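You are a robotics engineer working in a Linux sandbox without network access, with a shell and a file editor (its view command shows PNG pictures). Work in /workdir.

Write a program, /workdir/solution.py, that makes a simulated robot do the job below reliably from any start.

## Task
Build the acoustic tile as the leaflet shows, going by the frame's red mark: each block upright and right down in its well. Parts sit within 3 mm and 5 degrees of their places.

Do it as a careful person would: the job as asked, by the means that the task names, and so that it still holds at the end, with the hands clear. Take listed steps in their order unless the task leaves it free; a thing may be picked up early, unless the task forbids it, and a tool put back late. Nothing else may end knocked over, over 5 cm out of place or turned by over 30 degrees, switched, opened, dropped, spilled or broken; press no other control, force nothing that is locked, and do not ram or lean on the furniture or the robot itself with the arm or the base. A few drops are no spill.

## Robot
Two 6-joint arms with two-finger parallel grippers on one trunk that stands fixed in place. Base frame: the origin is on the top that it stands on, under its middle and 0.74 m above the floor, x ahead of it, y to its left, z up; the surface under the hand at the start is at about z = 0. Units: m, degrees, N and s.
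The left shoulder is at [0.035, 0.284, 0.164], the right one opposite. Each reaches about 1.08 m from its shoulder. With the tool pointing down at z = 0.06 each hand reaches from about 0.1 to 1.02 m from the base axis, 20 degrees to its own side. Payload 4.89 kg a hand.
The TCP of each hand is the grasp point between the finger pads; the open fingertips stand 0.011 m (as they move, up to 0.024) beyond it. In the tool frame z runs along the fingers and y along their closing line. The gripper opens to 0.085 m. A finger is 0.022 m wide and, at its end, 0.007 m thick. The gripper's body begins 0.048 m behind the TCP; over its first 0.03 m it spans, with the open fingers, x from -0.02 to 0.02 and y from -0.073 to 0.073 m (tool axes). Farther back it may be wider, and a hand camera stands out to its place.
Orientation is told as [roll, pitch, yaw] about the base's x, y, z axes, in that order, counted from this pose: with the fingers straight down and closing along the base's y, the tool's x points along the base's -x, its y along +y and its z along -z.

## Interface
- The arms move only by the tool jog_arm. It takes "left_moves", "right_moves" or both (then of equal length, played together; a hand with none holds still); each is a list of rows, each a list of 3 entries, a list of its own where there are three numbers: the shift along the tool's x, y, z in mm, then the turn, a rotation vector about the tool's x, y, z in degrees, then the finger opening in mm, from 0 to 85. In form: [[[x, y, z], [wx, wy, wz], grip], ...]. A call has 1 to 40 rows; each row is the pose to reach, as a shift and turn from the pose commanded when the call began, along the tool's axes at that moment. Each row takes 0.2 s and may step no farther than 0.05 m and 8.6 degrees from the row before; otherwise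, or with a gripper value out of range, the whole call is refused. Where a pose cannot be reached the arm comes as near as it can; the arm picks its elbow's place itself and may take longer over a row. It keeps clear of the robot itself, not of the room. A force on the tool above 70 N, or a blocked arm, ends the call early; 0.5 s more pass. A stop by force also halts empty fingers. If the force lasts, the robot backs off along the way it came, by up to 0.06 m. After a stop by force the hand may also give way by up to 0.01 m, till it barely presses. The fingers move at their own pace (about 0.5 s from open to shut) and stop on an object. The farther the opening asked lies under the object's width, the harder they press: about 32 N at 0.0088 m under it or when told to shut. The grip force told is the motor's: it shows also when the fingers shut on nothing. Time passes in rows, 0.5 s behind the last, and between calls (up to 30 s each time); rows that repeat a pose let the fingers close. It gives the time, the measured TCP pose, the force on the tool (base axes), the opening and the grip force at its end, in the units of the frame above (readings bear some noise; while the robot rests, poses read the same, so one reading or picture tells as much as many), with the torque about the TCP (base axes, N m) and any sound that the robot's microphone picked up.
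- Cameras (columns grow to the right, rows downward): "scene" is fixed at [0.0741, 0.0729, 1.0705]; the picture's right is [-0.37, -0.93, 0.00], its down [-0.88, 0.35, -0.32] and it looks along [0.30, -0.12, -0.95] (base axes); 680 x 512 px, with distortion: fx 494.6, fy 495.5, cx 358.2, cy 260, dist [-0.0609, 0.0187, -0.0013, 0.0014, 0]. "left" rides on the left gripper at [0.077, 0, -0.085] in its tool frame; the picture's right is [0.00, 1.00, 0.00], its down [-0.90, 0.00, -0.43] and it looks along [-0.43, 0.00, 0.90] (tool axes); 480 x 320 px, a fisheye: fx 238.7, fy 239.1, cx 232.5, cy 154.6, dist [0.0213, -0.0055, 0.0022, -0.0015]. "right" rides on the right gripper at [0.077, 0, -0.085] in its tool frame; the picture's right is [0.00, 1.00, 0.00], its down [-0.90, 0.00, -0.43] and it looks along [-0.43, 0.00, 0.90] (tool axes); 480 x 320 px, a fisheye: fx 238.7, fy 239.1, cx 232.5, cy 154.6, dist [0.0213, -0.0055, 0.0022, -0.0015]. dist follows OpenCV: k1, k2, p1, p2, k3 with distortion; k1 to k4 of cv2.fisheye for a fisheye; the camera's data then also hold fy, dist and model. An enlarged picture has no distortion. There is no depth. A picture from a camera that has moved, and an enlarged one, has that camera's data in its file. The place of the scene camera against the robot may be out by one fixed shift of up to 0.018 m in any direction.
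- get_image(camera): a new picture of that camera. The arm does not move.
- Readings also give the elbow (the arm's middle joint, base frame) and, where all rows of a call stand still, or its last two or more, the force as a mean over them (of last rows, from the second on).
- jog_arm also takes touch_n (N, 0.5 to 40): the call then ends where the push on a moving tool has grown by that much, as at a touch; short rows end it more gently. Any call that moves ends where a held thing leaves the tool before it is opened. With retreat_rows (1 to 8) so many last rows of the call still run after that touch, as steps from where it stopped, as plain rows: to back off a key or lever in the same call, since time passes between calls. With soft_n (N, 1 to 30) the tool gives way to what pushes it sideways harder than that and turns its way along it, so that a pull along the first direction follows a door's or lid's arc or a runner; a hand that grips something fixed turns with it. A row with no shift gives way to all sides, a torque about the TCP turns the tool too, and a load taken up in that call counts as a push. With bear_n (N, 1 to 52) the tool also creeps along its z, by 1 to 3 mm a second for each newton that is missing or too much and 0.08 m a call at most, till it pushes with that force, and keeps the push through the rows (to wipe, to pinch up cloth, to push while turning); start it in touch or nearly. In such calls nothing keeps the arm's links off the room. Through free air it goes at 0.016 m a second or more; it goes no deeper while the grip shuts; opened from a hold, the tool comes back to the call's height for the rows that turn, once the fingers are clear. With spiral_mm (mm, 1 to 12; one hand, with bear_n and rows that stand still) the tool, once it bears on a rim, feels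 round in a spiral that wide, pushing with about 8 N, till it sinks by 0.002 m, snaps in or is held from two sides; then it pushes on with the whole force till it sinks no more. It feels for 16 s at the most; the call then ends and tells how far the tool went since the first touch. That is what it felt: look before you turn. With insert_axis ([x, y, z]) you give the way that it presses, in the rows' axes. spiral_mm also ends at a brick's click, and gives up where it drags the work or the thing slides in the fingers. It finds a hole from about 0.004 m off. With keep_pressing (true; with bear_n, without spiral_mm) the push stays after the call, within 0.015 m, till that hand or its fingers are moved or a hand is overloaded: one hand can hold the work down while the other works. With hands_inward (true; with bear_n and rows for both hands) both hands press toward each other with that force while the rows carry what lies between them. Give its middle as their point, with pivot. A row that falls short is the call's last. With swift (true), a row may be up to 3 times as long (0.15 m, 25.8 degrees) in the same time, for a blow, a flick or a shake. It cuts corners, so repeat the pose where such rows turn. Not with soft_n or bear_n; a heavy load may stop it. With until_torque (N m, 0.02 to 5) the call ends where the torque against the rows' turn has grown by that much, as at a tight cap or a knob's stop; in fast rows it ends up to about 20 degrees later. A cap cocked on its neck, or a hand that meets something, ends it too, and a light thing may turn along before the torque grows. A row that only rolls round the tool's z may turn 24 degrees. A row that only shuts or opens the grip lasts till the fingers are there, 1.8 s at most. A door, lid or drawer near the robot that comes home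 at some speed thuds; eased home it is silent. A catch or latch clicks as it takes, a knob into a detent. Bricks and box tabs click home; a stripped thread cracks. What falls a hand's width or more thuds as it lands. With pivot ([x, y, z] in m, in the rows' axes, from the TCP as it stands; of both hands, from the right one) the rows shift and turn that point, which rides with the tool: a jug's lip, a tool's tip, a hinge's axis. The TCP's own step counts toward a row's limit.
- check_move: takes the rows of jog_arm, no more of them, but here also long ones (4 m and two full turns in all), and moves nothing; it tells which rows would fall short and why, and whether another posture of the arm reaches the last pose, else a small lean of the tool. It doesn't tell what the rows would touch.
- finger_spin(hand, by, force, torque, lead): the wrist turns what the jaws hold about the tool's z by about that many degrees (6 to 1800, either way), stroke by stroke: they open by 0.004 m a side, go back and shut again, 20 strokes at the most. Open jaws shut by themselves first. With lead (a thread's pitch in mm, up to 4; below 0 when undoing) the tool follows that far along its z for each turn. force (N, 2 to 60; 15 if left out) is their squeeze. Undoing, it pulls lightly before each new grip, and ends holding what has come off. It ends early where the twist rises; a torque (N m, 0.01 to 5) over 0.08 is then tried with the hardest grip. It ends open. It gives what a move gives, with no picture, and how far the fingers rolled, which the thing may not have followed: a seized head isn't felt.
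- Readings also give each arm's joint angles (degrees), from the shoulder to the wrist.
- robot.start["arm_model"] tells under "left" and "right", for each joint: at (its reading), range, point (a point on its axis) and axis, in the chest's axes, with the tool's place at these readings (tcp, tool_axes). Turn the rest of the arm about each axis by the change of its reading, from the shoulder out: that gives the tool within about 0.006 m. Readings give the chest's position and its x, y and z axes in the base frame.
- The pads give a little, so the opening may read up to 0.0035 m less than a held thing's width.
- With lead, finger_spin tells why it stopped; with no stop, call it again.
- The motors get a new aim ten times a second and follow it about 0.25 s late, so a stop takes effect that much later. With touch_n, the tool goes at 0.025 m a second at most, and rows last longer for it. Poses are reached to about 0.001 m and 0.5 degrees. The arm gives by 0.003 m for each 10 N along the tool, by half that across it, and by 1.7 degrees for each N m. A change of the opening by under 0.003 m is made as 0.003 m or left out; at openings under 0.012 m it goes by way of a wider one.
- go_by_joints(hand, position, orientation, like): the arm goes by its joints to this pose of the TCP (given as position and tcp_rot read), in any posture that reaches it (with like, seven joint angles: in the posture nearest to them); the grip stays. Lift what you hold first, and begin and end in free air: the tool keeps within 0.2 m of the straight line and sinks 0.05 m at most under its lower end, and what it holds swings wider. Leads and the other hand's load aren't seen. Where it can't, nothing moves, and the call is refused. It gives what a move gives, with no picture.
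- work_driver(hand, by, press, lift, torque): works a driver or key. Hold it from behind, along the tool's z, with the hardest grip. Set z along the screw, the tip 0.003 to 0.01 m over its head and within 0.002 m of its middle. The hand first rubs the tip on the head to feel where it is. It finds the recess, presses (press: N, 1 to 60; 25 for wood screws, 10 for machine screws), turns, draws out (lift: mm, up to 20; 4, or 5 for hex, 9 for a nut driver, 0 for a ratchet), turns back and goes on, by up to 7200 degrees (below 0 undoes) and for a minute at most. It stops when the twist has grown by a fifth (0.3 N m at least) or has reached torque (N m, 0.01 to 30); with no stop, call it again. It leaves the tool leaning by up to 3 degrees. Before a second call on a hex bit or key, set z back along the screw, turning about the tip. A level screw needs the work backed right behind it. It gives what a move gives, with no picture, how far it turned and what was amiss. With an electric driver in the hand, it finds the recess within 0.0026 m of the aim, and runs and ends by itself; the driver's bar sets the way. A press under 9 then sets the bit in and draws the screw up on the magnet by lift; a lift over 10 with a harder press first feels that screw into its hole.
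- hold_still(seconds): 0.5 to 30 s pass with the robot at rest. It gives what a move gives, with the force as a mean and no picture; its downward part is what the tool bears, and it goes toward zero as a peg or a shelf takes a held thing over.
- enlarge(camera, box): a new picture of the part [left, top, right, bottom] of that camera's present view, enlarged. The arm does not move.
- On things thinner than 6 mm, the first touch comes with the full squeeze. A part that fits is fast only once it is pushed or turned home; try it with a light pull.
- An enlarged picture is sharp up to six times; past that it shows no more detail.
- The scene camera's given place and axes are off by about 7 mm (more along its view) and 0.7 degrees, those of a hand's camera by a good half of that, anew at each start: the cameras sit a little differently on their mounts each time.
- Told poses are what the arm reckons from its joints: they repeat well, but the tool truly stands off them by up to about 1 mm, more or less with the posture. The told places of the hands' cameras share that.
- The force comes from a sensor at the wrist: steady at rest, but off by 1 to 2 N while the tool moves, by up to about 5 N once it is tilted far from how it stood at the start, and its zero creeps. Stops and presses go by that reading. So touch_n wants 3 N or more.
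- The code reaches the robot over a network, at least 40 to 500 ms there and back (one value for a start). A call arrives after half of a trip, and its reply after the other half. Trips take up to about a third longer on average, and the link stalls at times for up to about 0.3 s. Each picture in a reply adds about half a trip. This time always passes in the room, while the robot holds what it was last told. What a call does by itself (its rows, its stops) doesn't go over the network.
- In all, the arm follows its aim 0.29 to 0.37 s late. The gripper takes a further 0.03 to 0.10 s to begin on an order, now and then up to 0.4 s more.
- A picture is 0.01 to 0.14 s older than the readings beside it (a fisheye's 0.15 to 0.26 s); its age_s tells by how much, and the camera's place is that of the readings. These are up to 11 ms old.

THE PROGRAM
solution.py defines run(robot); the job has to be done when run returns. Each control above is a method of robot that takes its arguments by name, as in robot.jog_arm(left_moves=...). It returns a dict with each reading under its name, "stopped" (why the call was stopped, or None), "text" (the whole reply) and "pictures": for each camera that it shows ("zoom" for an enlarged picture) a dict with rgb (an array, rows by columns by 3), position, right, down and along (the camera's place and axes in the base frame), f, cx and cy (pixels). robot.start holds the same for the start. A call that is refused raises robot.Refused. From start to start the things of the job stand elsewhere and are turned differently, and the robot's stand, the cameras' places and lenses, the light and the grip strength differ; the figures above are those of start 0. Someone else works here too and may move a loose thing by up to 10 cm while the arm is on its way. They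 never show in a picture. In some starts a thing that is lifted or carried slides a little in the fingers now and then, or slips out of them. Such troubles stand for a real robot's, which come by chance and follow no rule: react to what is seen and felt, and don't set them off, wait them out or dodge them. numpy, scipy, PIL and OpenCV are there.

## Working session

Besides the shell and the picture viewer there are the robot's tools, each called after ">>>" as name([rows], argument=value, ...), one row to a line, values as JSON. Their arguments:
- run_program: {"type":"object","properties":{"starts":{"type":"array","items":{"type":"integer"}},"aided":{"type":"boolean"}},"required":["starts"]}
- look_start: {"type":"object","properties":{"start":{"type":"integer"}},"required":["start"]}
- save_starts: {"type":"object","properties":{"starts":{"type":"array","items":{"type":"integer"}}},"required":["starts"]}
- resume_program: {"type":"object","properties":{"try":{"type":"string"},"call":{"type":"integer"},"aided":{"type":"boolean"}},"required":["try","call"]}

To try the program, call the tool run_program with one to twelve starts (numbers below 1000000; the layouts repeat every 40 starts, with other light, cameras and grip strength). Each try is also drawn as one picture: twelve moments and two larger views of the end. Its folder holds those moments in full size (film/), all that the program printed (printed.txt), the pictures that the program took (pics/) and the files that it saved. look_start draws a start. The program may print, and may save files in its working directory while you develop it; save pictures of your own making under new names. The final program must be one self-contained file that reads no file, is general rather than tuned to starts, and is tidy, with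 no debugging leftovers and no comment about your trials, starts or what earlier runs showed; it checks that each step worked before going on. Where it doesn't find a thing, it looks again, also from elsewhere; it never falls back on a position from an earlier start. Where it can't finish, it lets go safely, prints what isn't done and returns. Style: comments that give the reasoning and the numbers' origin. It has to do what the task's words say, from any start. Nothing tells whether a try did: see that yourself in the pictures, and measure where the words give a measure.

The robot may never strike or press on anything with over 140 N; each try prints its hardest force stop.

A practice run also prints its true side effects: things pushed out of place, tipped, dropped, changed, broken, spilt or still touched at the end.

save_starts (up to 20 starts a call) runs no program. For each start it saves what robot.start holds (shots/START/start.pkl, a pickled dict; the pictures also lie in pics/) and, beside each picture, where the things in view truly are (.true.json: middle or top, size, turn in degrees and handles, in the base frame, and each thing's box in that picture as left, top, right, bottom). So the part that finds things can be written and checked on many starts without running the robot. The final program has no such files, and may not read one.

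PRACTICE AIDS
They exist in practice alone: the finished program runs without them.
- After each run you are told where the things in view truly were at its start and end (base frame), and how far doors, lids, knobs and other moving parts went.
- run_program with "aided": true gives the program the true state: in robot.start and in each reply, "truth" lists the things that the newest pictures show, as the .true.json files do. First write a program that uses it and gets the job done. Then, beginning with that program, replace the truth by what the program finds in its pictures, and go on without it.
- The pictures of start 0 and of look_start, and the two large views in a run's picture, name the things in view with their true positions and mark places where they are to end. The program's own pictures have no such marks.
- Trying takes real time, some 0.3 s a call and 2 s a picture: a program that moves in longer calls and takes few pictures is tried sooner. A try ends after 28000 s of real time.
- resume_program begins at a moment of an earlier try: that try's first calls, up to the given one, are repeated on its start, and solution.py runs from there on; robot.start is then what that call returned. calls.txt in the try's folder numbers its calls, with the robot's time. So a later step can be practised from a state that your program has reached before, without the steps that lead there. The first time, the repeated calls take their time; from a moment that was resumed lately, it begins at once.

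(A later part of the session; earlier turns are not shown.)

View /tmp/a.png

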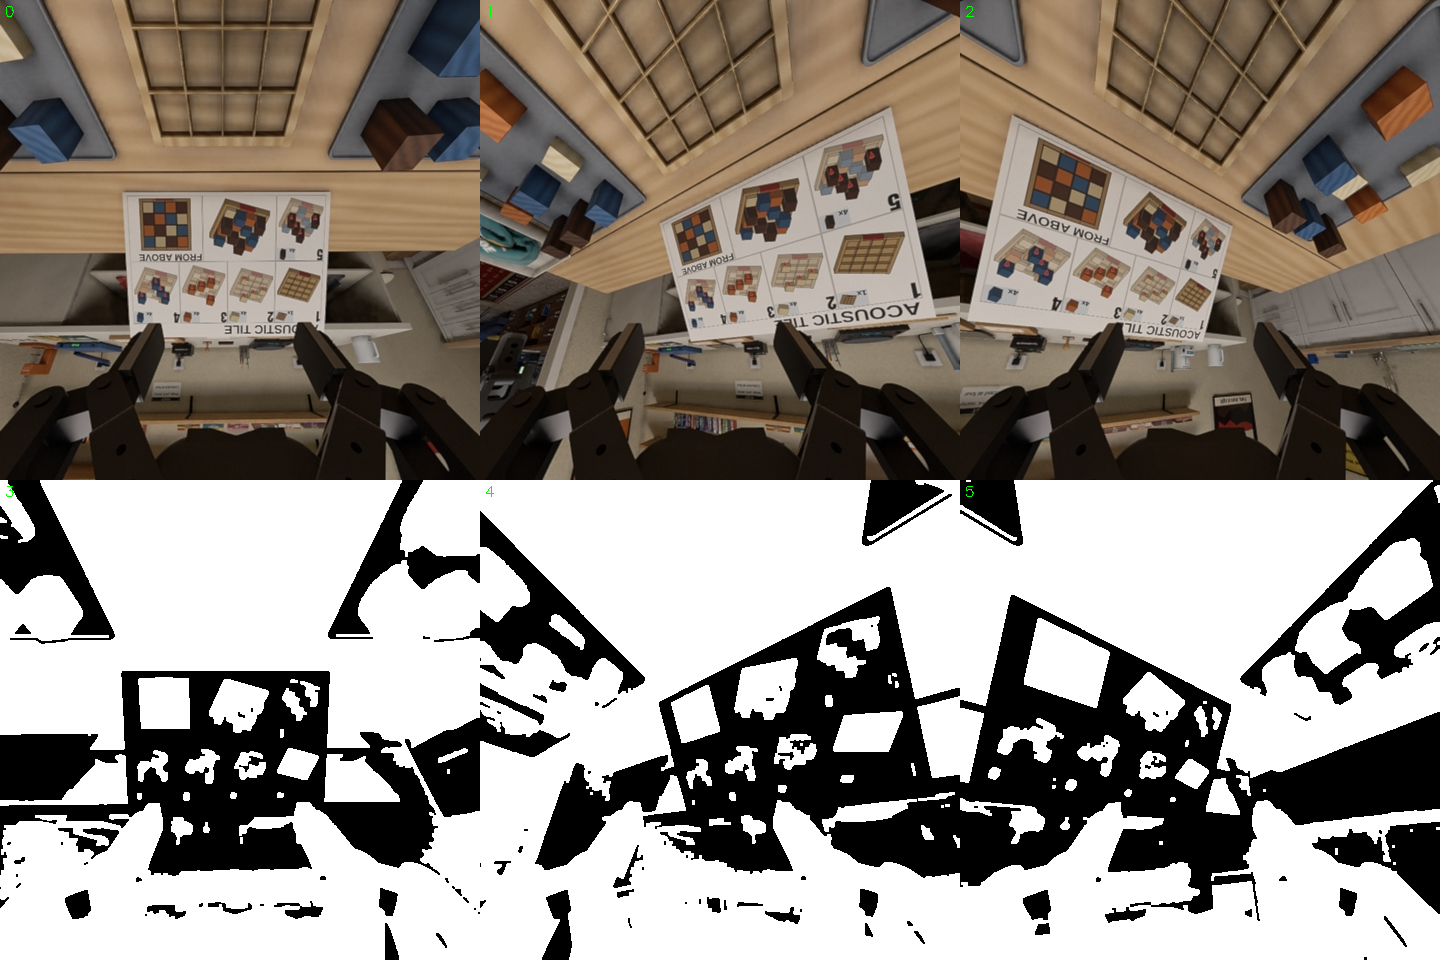

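```bash
cd /workdir && ls && ls dev runs && wc -l src/*.py && cat dev/make.sh
```

```text
dev
pics
runs
shots
solution.py
src
start0
dev:
base.py
debug.py
drops.py
geo.py
lib.py
make.sh
mounts.pkl
odd.py
pairs.py
pal.py
pal2.py
reach.py
rl.py
sheet.py
state.py
t1.py
t10.py
t11.py
t12.py
t13.py
t14.py
t15.py
t16.py
t17.py
t18.py
t19.py
t1lib.py
t2.py
t20.py
t21.py
t22.py
t23.py
t3.py
t4.py
t5.py
t6.py
t7.py
t8.py
t9.py
tones.py
tones2.py

runs:
003_start3
004_start0
005_start0
006_start19
007_start1
007_start10
007_start16
007_start22
007_start25
007_start34
007_start4
007_start7
008_start0
008_start1
009_start0
010_start0
010_start7
011_start0
011_start1
012_start0
012_start11
012_start2
012_start3
012_start5
012_start6
012_start8
012_start9
013_start10
013_start12
013_start13
013_start14
013_start15
013_start16
013_start17
013_start22
013_start25
013_start34
013_start4
013_start7
014_start17
014_start18
014_start19
014_start20
014_start21
014_start23
014_start24
014_start26
014_start27
014_start34
014_start4
014_start7
   65 src/00_head.py
  327 src/10_core.py
  103 src/20_frame.py
  235 src/30_blocks.py
  127 src/40_hand.py
  522 src/50_job.py
 1379 total
#!/bin/bash
cd /workdir
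cat src/[0-9]*.py > solution.py
for f in "$@"; do cat dev/$f.py >> solution.py; done
python3 -m py_compile solution.py && rm -rf __pycache__ && wc -l solution.py
```

```bash
cd /workdir && cat src/00_head.py src/10_core.py
```

```text
"""Builds the acoustic tile: sixteen blocks go into the wells of a frame as the leaflet shows.

Everything is found with the hand cameras, by fitting the edges of known shapes to the pictures.
The pattern is read from the leaflet's view from above and laid on the frame by its red mark.
Each block is looked at before it is gripped, again in the hand together with the frame (so that
the camera's errors cancel), lowered by touch, and looked at once more in its well. A block that
is not where it was is searched for, and stood up again if it has fallen over.

Units are metres, degrees and newtons, in the base frame unless told otherwise.
"""
import heapq
from functools import cached_property
from itertools import combinations, count, product

import cv2
import numpy as np
from scipy.spatial.transform import Rotation

UP = np.array([0.0, 0.0, 1.0])
DOWN = np.diag([-1.0, 1.0, -1.0])       # the tool's axes at roll = pitch = yaw = 0
CORNERS = np.array(list(product((-1.0, 1.0), repeat=3)))

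# The kit, as measured in close pictures. The kinds stand in the order of the leaflet's steps.
SIDE = 0.040
HEIGHT = {"cream": 0.030, "orange": 0.050, "blue": 0.070, "brown": 0.090}
EASED = 0.0004                          # a block's rounded edges show this much inside its size
FRAME, PITCH, WELL = 0.202, 0.0445, 0.041
FLOOR, BEVEL, RIM = 0.016, 0.028, 0.030  # heights: a well's floor, the foot of its lead-in, the top
MARK = (-0.1015, -0.0935, 0.035)        # the red bar: from x, to x, half its length
CELLS = list(product(range(4), repeat=2))   # (row, column); row 0 lies along the mark
TRAY = 0.005                            # a tray's floor over the table
SHEET, LEAN = (0.420, 0.297), 30        # the leaflet is an A3 card that leans back
PANEL = (0.010, 0.099, 0.132)           # its view from above: foot and top over the table, way to the card's middle

# Shades of each material, lit and in shadow: log(R/G) and log(G/B) against the frame's wood (which
# takes out the light's and the camera's cast), and log brightness against the picture's light parts.
PALETTE = {
    "cream": [(-0.10, -0.13, 0.2), (-0.11, -0.13, -0.2), (-0.10, -0.05, -0.45)],
    "orange": [(0.18, -0.04, 0.0), (0.29, 0.15, -0.35), (0.45, 0.31, -1.05)],
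    "blue": [(-0.35, -0.49, -0.25), (-0.43, -0.56, -1.1), (-0.25, -0.42, -1.25), (-0.10, -0.28, -1.35)],
    "brown": [(0.03, -0.21, -0.55), (0.13, -0.09, -0.95), (0.13, -0.12, -1.8), (0.24, 0.06, -1.6), (0.45, 0.10, -2.05)],
    "white": [(-0.13, -0.23, 0.2), (-0.11, -0.21, -0.25)],                          # the tub
    "teal": [(-0.7, -0.3, -0.7)],                                                   # the cloth in it
    "wood": [(0.02, -0.07, 0.0), (0.02, -0.01, -0.15), (0.03, 0.04, -0.5), (0.16, 0.26, -1.1)],     # table and frame
    "other": [(-0.15, -0.28, -0.05), (-0.19, -0.31, -0.3), (0.45, -0.22, -0.3),     # trays, the red mark
              (-0.08, -0.16, -1.0), (-0.06, -0.18, -2.25), (-0.38, -0.38, 0.0)]}    # the robot and its blue rings
WOOD = (180, 150, 110)                  # that wood in neutral light
CLEAR_EDGE = 0.05                       # contrast that stands out from the grain of wood and camera
SURE = 0.62                             # merit of a fit: real blocks reach 0.8, chance likenesses 0.5

# Parts of a hand camera's picture to enlarge (left, top, right, bottom).
WIDE = [60, 0, 420, 200]                # the table before the fingers, about 0.5 m of it from 0.3 m up
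AHEAD = [105, 0, 360, 200]              # the whole frame from 0.17 m up
NEAR = [90, 5, 375, 290]                # the fingers, what they hold and what stands round them

# The arms.
BASE = (0.06, 0.42, 0.135)              # an arm's first axis (x, |y|), and how far inside it the arm works
FOLDED = 0.233                          # with its wrist nearer to that axis, an arm meets itself (by check_move)
ROLL = 160                              # the last joint ends at 175 degrees
OPEN, SQUEEZE = 0.085, 0.011            # full grip comes 8.8 mm under the width; the pads give 2 mm more
TOUCH = 4                               # the force reads up to 2 N off while the tool moves
ROOM = 0.02                             # kept round hand and load on the way: rows cut corners, loads may slide
TIGHT = 0.0025                          # least room at a grip: a millimetre each for arm and camera, and a little


# ---------------------------------------------------------------- geometry

def turn(vector):
    """Rotation matrix (or matrices) of a rotation vector in degrees."""
    return Rotation.from_rotvec(vector, degrees=True).as_matrix()


def turn_z(angle):
    return turn(np.multiply.outer(angle, UP))


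def angle_between(a, b):
    """The angle in degrees between two orientations."""
    return np.degrees(Rotation.from_matrix(a.T @ b).magnitude())


def heading(vector):
    return np.degrees(np.arctan2(vector[1], vector[0]))


def lattice(*ticks):
    """All combinations of the ticks, one to a row."""
    return np.stack(np.meshgrid(*ticks, indexing="ij"), -1).reshape(-1, len(ticks))


class Pose:
    """A place and three axes (the matrix's columns); a @ b is b, told in a's axes."""

    def __init__(self, at=(0, 0, 0), axes=np.eye(3)):
        self.at, self.axes = np.array(at, float), np.array(axes, float)

    def __matmul__(self, other):
        return Pose(self.out(other.at), self.axes @ other.axes)

    def inverse(self):
        return Pose(-self.at @ self.axes, self.axes.T)

    def out(self, points):
        return np.asarray(points) @ self.axes.T + self.at

    def into(self, points):
        return (np.asarray(points) - self.at) @ self.axes

    def shifted(self, by):
        return Pose(self.at + by, self.axes)

    def nudged(self, by, axes=np.eye(3)):
        """Shifted by by[:3] and turned in place by by[3:], along and about the given axes."""
        return Pose(self.at + axes @ by[:3], turn(axes @ by[3:]) @ self.axes)

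    @property
    def tilt(self):
        """Degrees between its z and the plumb line, either way up."""
        return np.degrees(np.arccos(min(1.0, abs(self.axes[2, 2]))))


class Box:
    """A cuboid: a block (then it has a kind), a part of the hand or another obstacle."""

    def __init__(self, pose, size, kind=None):
        self.pose, self.half, self.kind = pose, np.array(size, float) / 2, kind

    def at(self, pose):
        return Box(pose, 2 * self.half, self.kind)

    def carried(self, pose):
        return self.at(pose @ self.pose)

    def corners(self):
        return self.pose.out(CORNERS * self.half)

    def grown(self, by):
        return Box(self.pose, 2 * (self.half + by), self.kind)

    def distance(self, points):
        """Distance of points from the surface; below 0 inside."""
        over = np.abs(self.pose.into(points)) - self.half
        return np.linalg.norm(np.maximum(over, 0), axis=-1) + np.minimum(over.max(-1), 0)

    def hides(self, eye, points, grow=0.0):
        """Which of the points lie behind it, seen from the eye."""
        start = self.pose.into(eye)
        ray = self.pose.into(points) - start + 1e-12
        a, b = (-self.half - grow - start) / ray, (self.half + grow - start) / ray
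        enter, leave = np.minimum(a, b).max(-1), np.maximum(a, b).min(-1)
        return (enter < leave) & (enter < 1) & (leave > 0)


def span(low, high):
    """The box between two corners."""
    return Box(Pose(np.add(low, high) / 2), np.abs(np.subtract(high, low)))


def clearance(moving, fixed, sweep=(0, 0, 0)):
    """The least room between two lists of boxes while the first shifts along the sweep; 0 if they meet.
    Where two boxes would meet is a solid spanned by seven edges, and each pair of these gives a face."""
    edges = np.empty((len(moving), len(fixed), 7, 3))
    edges[:, :, :3] = np.array([(box.pose.axes * box.half).T for box in moving])[:, None]
    edges[:, :, 3:6] = [(box.pose.axes * box.half).T for box in fixed]
    edges[:, :, 6] = np.divide(sweep, 2)
    apart = [box.pose.at for box in fixed] - np.array([box.pose.at for box in moving])[:, None] - edges[:, :, 6]
    first, second = np.triu_indices(7, 1)
    normals = np.cross(edges[:, :, first], edges[:, :, second])
    normals /= np.linalg.norm(normals, axis=-1, keepdims=True) + 1e-12
    room = np.abs(normals @ apart[..., None])[..., 0] - np.abs(normals @ edges.swapaxes(2, 3)).sum(-1)
    return max(room.max(-1).min(), 0.0)


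def block(kind, pose=Pose()):
    return Box(pose, (SIDE, SIDE, HEIGHT[kind]), kind)


def fingertip(gap):
    """How far the fingertips stand beyond the TCP. The pads swing on 57.5 mm links: this gives
    the maker's 11 mm (open) and 24 mm (shut)."""
    return np.sqrt(0.0575 ** 2 - (gap / 2 - 0.0055) ** 2) - 0.033


def hand_boxes(gap):
    """The hand in its own axes at this opening, as measured with the other hand's camera."""
    tip, y = fingertip(gap), gap / 2
    boxes = [span((-0.02, -0.04, -0.095), (0.02, 0.04, -0.048)),         # palm
             span((-0.038, -0.038, -0.20), (0.038, 0.038, -0.095)),      # wrist
             span((-0.054, -0.018, -0.12), (-0.03, 0.018, -0.083)),      # connector
             span((0.038, -0.015, -0.125), (0.093, 0.015, -0.095)),      # camera and its bracket
             span((0.062, -0.015, -0.095), (0.093, 0.015, -0.087))]
    inner, outer = (y + 0.008, tip - 0.043), (y + 0.0245, tip - 0.049)   # a finger's two pivots, (y, z)
    for s in (1, -1):
        boxes += [span((-0.011, s * y, tip - 0.006), (0.011, s * (y + 0.007), tip)),           # fingertip
                  span((-0.011, s * y, tip - 0.038), (0.011, s * (y + 0.013), tip - 0.006))]   # finger
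        for low, high, width in ((inner, (0.013, -0.0745), 0.039), (outer, (0.061, tip - 0.096), 0.028), (inner, outer, 0.02)):
            low, high = np.array([0, s * low[0], low[1]]), np.array([0, s * high[0], high[1]])
            slant = turn((np.degrees(np.arctan2(high[1] - low[1], low[2] - high[2])), 0, 0))
            boxes.append(Box(Pose((low + high) / 2, slant), (width, 0.012, 0.012 + np.linalg.norm(high - low))))   # link
    return boxes


# ---------------------------------------------------------------- pictures and edge fitting

class Picture:
    """An enlarged (so undistorted) picture of a hand camera. What its screens cover (the hand as it
    stood, and the leaflet with its drawings of blocks) counts as unseen."""

    def __init__(self, data, tool, gap, mount=Pose(), wood=WOOD, screens=()):
        self.rgb, self.wood = np.asarray(data["rgb"], np.float32), np.asarray(wood, np.float32)
        axes = Rotation.from_matrix(np.column_stack([data["right"], data["down"], data["along"]]))
        self.told = Pose(data["position"], axes.as_matrix())
        self.camera = self.told @ mount
        self.f, self.middle = data["f"], np.array([data["cx"], data["cy"]])
        self.tool = tool
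        # The fingers count as 5 mm wider open, or their margin would cover the edges of what they hold.
        self.screens = [box.carried(tool) for box in hand_boxes(gap + 0.005) if box.pose.at[2] > -0.09] + list(screens)
        self.smooth = cv2.GaussianBlur(self.rgb, (0, 0), 0.7)

    @cached_property
    def colours(self):
        """For each name of the palette, how likely each pixel shows it."""
        log = np.log(cv2.GaussianBlur(self.rgb, (0, 0), 1.2) + 6) - np.log(self.wood + 6)
        grey = self.smooth.mean(2) + 6
        tones = log[..., 0] - log[..., 1], log[..., 1] - log[..., 2], np.log(grey / np.percentile(grey, 75))
        # Light and shade change the brightness about seven times as much as the hue.
        apart = np.array([np.min([(tones[0] - a) ** 2 + (tones[1] - b) ** 2 + ((tones[2] - c) / 7) ** 2
                                  for a, b, c in shades], 0) for shades in PALETTE.values()])
        likely = np.exp((apart.min(0) - apart) / 0.004)
        maps = dict(zip(PALETTE, likely / likely.sum(0)))
        maps["cream"] += maps["white"] / 2          # in strong light it looks white
        return maps

    @cached_property
    def edge_maps(self):
        """For 12 directions of the normal: 0 to 1, how clear an edge passes within two pixels."""
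        dx, dy = (cv2.Sobel(self.smooth, cv2.CV_32F, *d, scale=0.25) / (self.smooth + 25) for d in ((1, 0), (0, 1)))
        xx, yy, xy = (dx * dx).mean(2), (dy * dy).mean(2), (dx * dy).mean(2)
        strength, way = np.minimum(np.sqrt(xx + yy) / (3 * CLEAR_EDGE), 1), np.arctan2(2 * xy, xx - yy) / 2
        return np.array([cv2.blur(cv2.dilate(strength * (np.abs(np.cos(way - k * np.pi / 12)) > 0.95),
                                             np.ones((3, 3))), (3, 3)) for k in range(12)])

    @cached_property
    def unscreened(self):
        """1 for the pixels that show the scene, 0 for the others and for the border (so for all outside)."""
        rows, columns = self.rgb.shape[:2]
        far = self.camera.at + 2 * self.rays(lattice(np.arange(0, rows, 3), np.arange(0, columns, 3))[:, ::-1] + 1)
        hidden = np.any([box.hides(self.camera.at, far, 0.001) for box in self.screens], 0)
        mask = cv2.resize(np.float32(~hidden).reshape((rows + 2) // 3, -1), (columns, rows))
        mask[[0, -1]] = mask[:, [0, -1]] = 0
        return mask

    def project(self, points, camera=None):
        local = (camera or self.camera).into(points)
        return self.f * local[..., :2] / np.maximum(local[..., 2:], 1e-3) + self.middle

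    def rays(self, pixels):
        flat = (np.asarray(pixels, float) - self.middle) / self.f
        return np.concatenate([flat, np.ones_like(flat[..., :1])], -1) @ self.camera.axes.T

    def on_plane(self, pixels, z):
        rays = self.rays(pixels)
        return self.camera.at + rays * ((z - self.camera.at[2]) / np.minimum(rays[..., 2:], -1e-3))

    def scale(self, points):
        """Pixels to the metre at these points."""
        return self.f / np.maximum(self.camera.into(points)[..., 2], 0.02)

    def inside(self, pixels, margin=2):
        return ((pixels > margin) & (pixels < np.array(self.rgb.shape[1::-1]) - 1 - margin)).all(-1)

    def sees(self, points, others=(), margin=2):
        seen = self.inside(self.project(points), margin)
        for box in self.screens:
            seen &= ~box.hides(self.camera.at, points, 0.0015)
        for box in others:
            seen &= ~box.hides(self.camera.at, points, -2 * EASED)
        return seen


def sample(image, pixels):
    """The image's values at any array of (column, row) places."""
    flat = np.asarray(pixels, np.float32).reshape(-1, 2)
    grid = np.zeros((len(flat) // 1024 + 1, 1024, 2), np.float32)      # remap wants short sides
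    grid.reshape(-1, 2)[:len(flat)] = flat
    values = cv2.remap(image, grid, None, cv2.INTER_LINEAR, borderMode=cv2.BORDER_REPLICATE)
    return values.reshape((-1,) + image.shape[2:])[:len(flat)].reshape(np.shape(pixels)[:-1] + image.shape[2:])


def pieces(start, end, number, dark=(0, 0, 0), weight=1.0):
    """An edge, cut up. A row: middle, half length along it, way to its darker side (0: either), weight."""
    start, end = np.array(start, float), np.array(end, float)
    step = (end - start) * 0.88 / number         # the corners themselves are left out
    return [np.r_[(start + end) / 2 + (k - (number - 1) / 2) * step, step / 2, dark, weight] for k in range(number)]


def box_edges(box, eye, weight=1.0, above=-np.inf):
    """The edges of the faces that are turned to the eye."""
    local, half, rows = box.pose.into(eye), box.half - EASED, []
    for k in range(3):
        i, j = (k + 1) % 3, (k + 2) % 3
        for si, sj in ((1, 1), (1, -1), (-1, 1), (-1, -1)):
            if si * local[i] > half[i] or sj * local[j] > half[j]:
                ends = np.zeros((2, 3))
                ends[:, i], ends[:, j], ends[:, k] = si * half[i], sj * half[j], (-half[k], half[k])
                rows += pieces(*box.pose.out(ends), round(half[k] / 0.007), weight=weight)
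    rows = np.reshape(rows, (-1, 10))
    return rows[rows[:, 2] > above]


def match_edges(picture, pose, edges, others, reach):
    """Looks for each visible piece of edge up to reach (m) to either side of where the pose puts it.
    Gives the pieces, their normals in the picture, the places found, their offsets (m) and contrast."""
    middle, half = pose.out(edges[:, :3]), edges[:, 3:6] @ pose.axes.T
    seen = picture.sees(np.stack([middle - half, middle + half]), others, 4).all(0)
    edges, middle, half = edges[seen], middle[seen], half[seen]
    at = picture.project(middle)
    along = (picture.project(middle + half) - picture.project(middle - half)) / 2
    length = np.linalg.norm(along, axis=1)
    normal = along[:, ::-1] * (1, -1) / np.maximum(length, 1e-6)[:, None]
    scale = picture.scale(middle)
    wide = np.maximum(reach * scale, 1.6)                          # under that the blur rules
    steps = np.linspace(-1, 1, 2 * int(min(wide.max(initial=1), 20) * 1.5) + 3)
    spots = (at[:, None, None] + np.linspace(-1, 1, 7)[:, None] * along[:, None, None]
             + (wide[:, None] * steps)[..., None, None] * normal[:, None, None])
    one_side = sample(picture.smooth, spots + normal[:, None, None]).mean(2)
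    other_side = sample(picture.smooth, spots - normal[:, None, None]).mean(2)
    change = one_side - other_side
    darker = np.sign(((picture.project(middle + 1e-3 * edges[:, 6:9] @ pose.axes.T) - at) * normal).sum(1).round(6))
    step = np.where(darker[:, None] != 0, -darker[:, None] * change.mean(2), np.sqrt((change ** 2).mean(2)))
    # Contrast is told against the local brightness, so that edges between dark faces count too.
    contrast = step / ((one_side + other_side).mean(2) / 2 + 25)
    peak = (step[:, 1:-1] >= step[:, :-2]) & (step[:, 1:-1] > step[:, 2:])
    merit = peak * np.sqrt(np.clip(contrast[:, 1:-1], 0, 0.4)) * (1 - 0.4 * steps[1:-1] ** 2)
    rows, best = np.arange(len(edges)), merit.argmax(1) + 1
    before, top, after = step[rows, best - 1], step[rows, best], step[rows, best + 1]
    between = np.clip((after - before) / np.maximum(2 * (2 * top - before - after), 1e-6), -0.5, 0.5)
    offset = wide * (steps[best] + between * (steps[1] - steps[0]))
    found = np.where(merit.max(1) > 0, contrast[rows, best], 0)
    keep = length > 1.2                                            # not those seen end on
    return edges[keep], normal[keep], (at + offset[:, None] * normal)[keep], (offset / scale)[keep], found[keep]


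def settle(residuals, start, steps, rounds=3):
    """Gauss-Newton with Cauchy weights. residuals(x) gives (measured, prior), both in sigmas."""
    x = np.array(start, float)
    for _ in range(rounds):
        measured, prior = residuals(x)
        now = np.r_[measured, prior]
        slopes = np.stack([np.concatenate(residuals(x + step)) - now for step in np.diag(steps)], 1)
        weights = np.r_[1 / (1 + measured ** 2), np.ones(len(prior))]
        x -= steps * np.linalg.solve(slopes.T * weights @ slopes + 1e-9 * np.eye(len(x)), slopes.T * weights @ now)
    return x


def edge_misses(picture, pose, match, reach, camera=None):
    edges, normal, target, _, contrast = match
    middle = pose.out(edges[:, :3])
    miss = ((picture.project(middle, camera) - target) * normal).sum(1)
    sigma = np.maximum(0.35 * reach * picture.scale(middle), 0.5)
    return miss / sigma * edges[:, 9] * np.clip(contrast / CLEAR_EDGE - 0.4, 0, 1)


def fit(pictures, pose, model, spread, reaches=(0.006, 0.003, 0.0015), axes=np.eye(3)):
    """Moves a model from the pose till its edges lie on those of the pictures.
    model(pose, picture) gives its edges in its own axes and the boxes that may hide them. spread is
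    how far it may be off along and about the axes (0: not at all).
    Gives the pose, the share of the visible edge pieces that are there, and their number."""
    spread = np.array(spread, float)
    free, x = np.flatnonzero(spread), np.zeros(np.count_nonzero(spread))

    def posed(values):
        by = np.zeros(6)
        by[free] = values
        return pose.nudged(by, axes)

    def matches(reach):
        return [match_edges(p, posed(x), *model(posed(x), p), reach) for p in pictures]

    for reach in reaches:
        found = matches(reach)

        def residuals(values):
            now = posed(values)
            return (np.concatenate([edge_misses(p, now, m, reach) for p, m in zip(pictures, found)]),
                    values / spread[free])
        x = settle(residuals, x, np.where(free < 3, 1e-5, 1e-2))
    there = np.concatenate([(m[4] > CLEAR_EDGE) & (np.abs(m[3]) < np.maximum(0.001, 1.1 / p.scale(pose.at)))
                            for p, m in zip(pictures, matches(0.0015))])
    return posed(x), there.sum() / max(len(there), 1), len(there)
```

```bash
cd /workdir && cat src/20_frame.py
```

```text
# ---------------------------------------------------------------- the frame

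def well_middle(cell):
    """In the frame's axes: x leads away from the red mark, y to the left, z up from the table."""
    return np.array([(cell[0] - 1.5) * PITCH, (cell[1] - 1.5) * PITCH, 0.0])


def seated(kind, cell):
    """A block right down in a well, in the frame's axes."""
    return block(kind, Pose(well_middle(cell) + (FLOOR + HEIGHT[kind] / 2) * UP))


def frame_model(filled, others=()):
    """The model for fit(): the walls of the empty wells, the red mark and the seated blocks."""
    inside = [seated(kind, cell) for cell, kind in filled.items()]

    def model(pose, picture):
        eye, rows = pose.into(picture.camera.at), []
        scale = picture.scale(pose.out([well_middle(cell) for cell in CELLS]))
        for cell, pixels in zip(CELLS, scale):
            for out in () if cell in filled else np.array([(1, 0, 0), (-1, 0, 0), (0, 1, 0), (0, -1, 0)]):
                wall, along = well_middle(cell) + out * WELL / 2, np.cross(UP, out)
                slant = (wall - eye) * (BEVEL - FLOOR) / (eye[2] - BEVEL)
                if slant @ out * pixels > min(3.5, 0.002 * pixels) and slant @ out < WELL * 0.6:
                    # A wall is darker than the bevel over it and the floor before it. Where the bevel
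                    # ends to the eye depends on the light, so the wall's foot counts for more; one
                    # end of the foot lies behind the next wall.
                    ends = np.array([-WELL / 2, WELL / 2])
                    foot = np.clip(ends + slant @ along, *ends)
                    rows += pieces(*(wall + np.outer(ends, along) + BEVEL * UP), 2, -UP, 0.6)
                    rows += pieces(*(wall + np.outer(foot, along) + FLOOR * UP), 2, UP)
        outer, inner, half = MARK
        rows += pieces((inner, -half, RIM), (inner, half, RIM), 4)
        for y in (-half, half):
            rows += pieces((outer, y, RIM), (inner, y, RIM), 1)
        edges = [np.reshape(rows, (-1, 10))] + [box_edges(b, eye, 0.7, RIM + 0.004) for b in inside]
        return np.concatenate(edges), [b.carried(pose) for b in inside] + list(others)
    return model


def redness(rgb):
    """About 0 for the woods, 0.1 for orange and brown tops, 0.2 to 0.4 for the mark."""
    return (rgb[..., 0] - 2 * rgb[..., 1] + rgb[..., 2]) / (rgb.sum(-1) + 30)


def find_frame(picture, filled, others=()):
    """Tries each red bar of the mark's size, with the frame on either side of it. None if none fits."""
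    step, best = 0.0015, (None, 0.0)
    ticks = np.arange(-0.42, 0.42, step)
    ground = np.c_[lattice(ticks, ticks) + picture.camera.at[:2], np.full(len(ticks) ** 2, RIM)]
    pixels = picture.project(ground)
    red = (redness(sample(picture.smooth, pixels)) * picture.inside(pixels)).reshape(len(ticks), -1)
    for level in (0.2, 0.12):
        _, labels, stats, _ = cv2.connectedComponentsWithStats((red > level).astype(np.uint8))
        for k in np.flatnonzero(np.abs(stats[:, 4] * step ** 2 - 0.0011) < 0.0009):
            points = ground[labels.ravel() == k]
            middle = points.mean(0)
            _, extent, axes = np.linalg.svd(points - middle, full_matrices=False)
            length, width = extent[:2] * np.sqrt(12 / len(points))
            if not (0.05 < length < 0.09 and width < 0.025):
                continue
            for yaw in heading(axes[0]) + np.array([90, -90]):
                guess = Pose(middle - RIM * UP, turn_z(yaw)) @ Pose((-(MARK[0] + MARK[1]) / 2, 0, 0))
                pose, share, seen = fit([picture], guess, frame_model(filled, others),
                                        (0.02, 0.02, 0.004, 0, 0, 5), (0.014, 0.01, 0.006, 0.003, 0.002))
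                if seen >= 30 and share > max(best[1], 0.65):
                    best = Pose(pose.at * (1, 1, 0), pose.axes), share
        if best[0] is not None:
            break
    return best[0]


def wood_colour(picture, frame):
    """The frame's wood as this camera shows it, from the two sides of the rim that flank the mark."""
    rim = frame.out(lattice(np.linspace(-0.09, 0.09, 40), np.array([-1, 1]) * (FRAME / 2 - 0.007), [RIM]))
    return np.median(sample(picture.smooth, picture.project(rim[picture.sees(rim)])), 0)


def calibrate(pictures, frame, filled):
    """Where a hand camera truly sits, from views of the frame with the hand turned different ways:
    the mount's error turns with the hand and the frame does not. Gives (mount, frame), or None."""
    model, found = frame_model(filled), []
    for picture in pictures:
        pose, share, seen = fit([picture], frame, model, (0.02, 0.02, 0.01, 1, 1, 3),
                                (0.014, 0.01, 0.006, 0.003, 0.0015))
        if share < 0.65 or seen < 40:
            return None
        found.append(match_edges(picture, pose, *model(pose, picture), 0.0015))

    def unpack(x):
        return Pose().nudged(x[:6]), frame.nudged(np.r_[x[6:8], 0, 0, 0, x[8]])

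    def residuals(x):
        mount, pose = unpack(x)
        misses = [edge_misses(p, pose, m, 0.004, p.told @ mount) for p, m in zip(pictures, found)]
        # The mounts are out by about 4 mm and 0.4 degrees. Neighbouring pieces of edge share their
        # errors, so this knowledge gets a high weight against them.
        return np.concatenate(misses), x[:6] / (0.004, 0.004, 0.004, 0.3, 0.3, 0.3)
    x = settle(residuals, np.zeros(9), np.array([1e-5] * 3 + [1e-2] * 3 + [1e-5, 1e-5, 1e-2]), 12)
    # Views that disagree by more than the arm's own millimetre mean that the frame was moved meanwhile.
    return unpack(x) if np.percentile(np.abs(residuals(x)[0]), 80) < 0.7 else None
```

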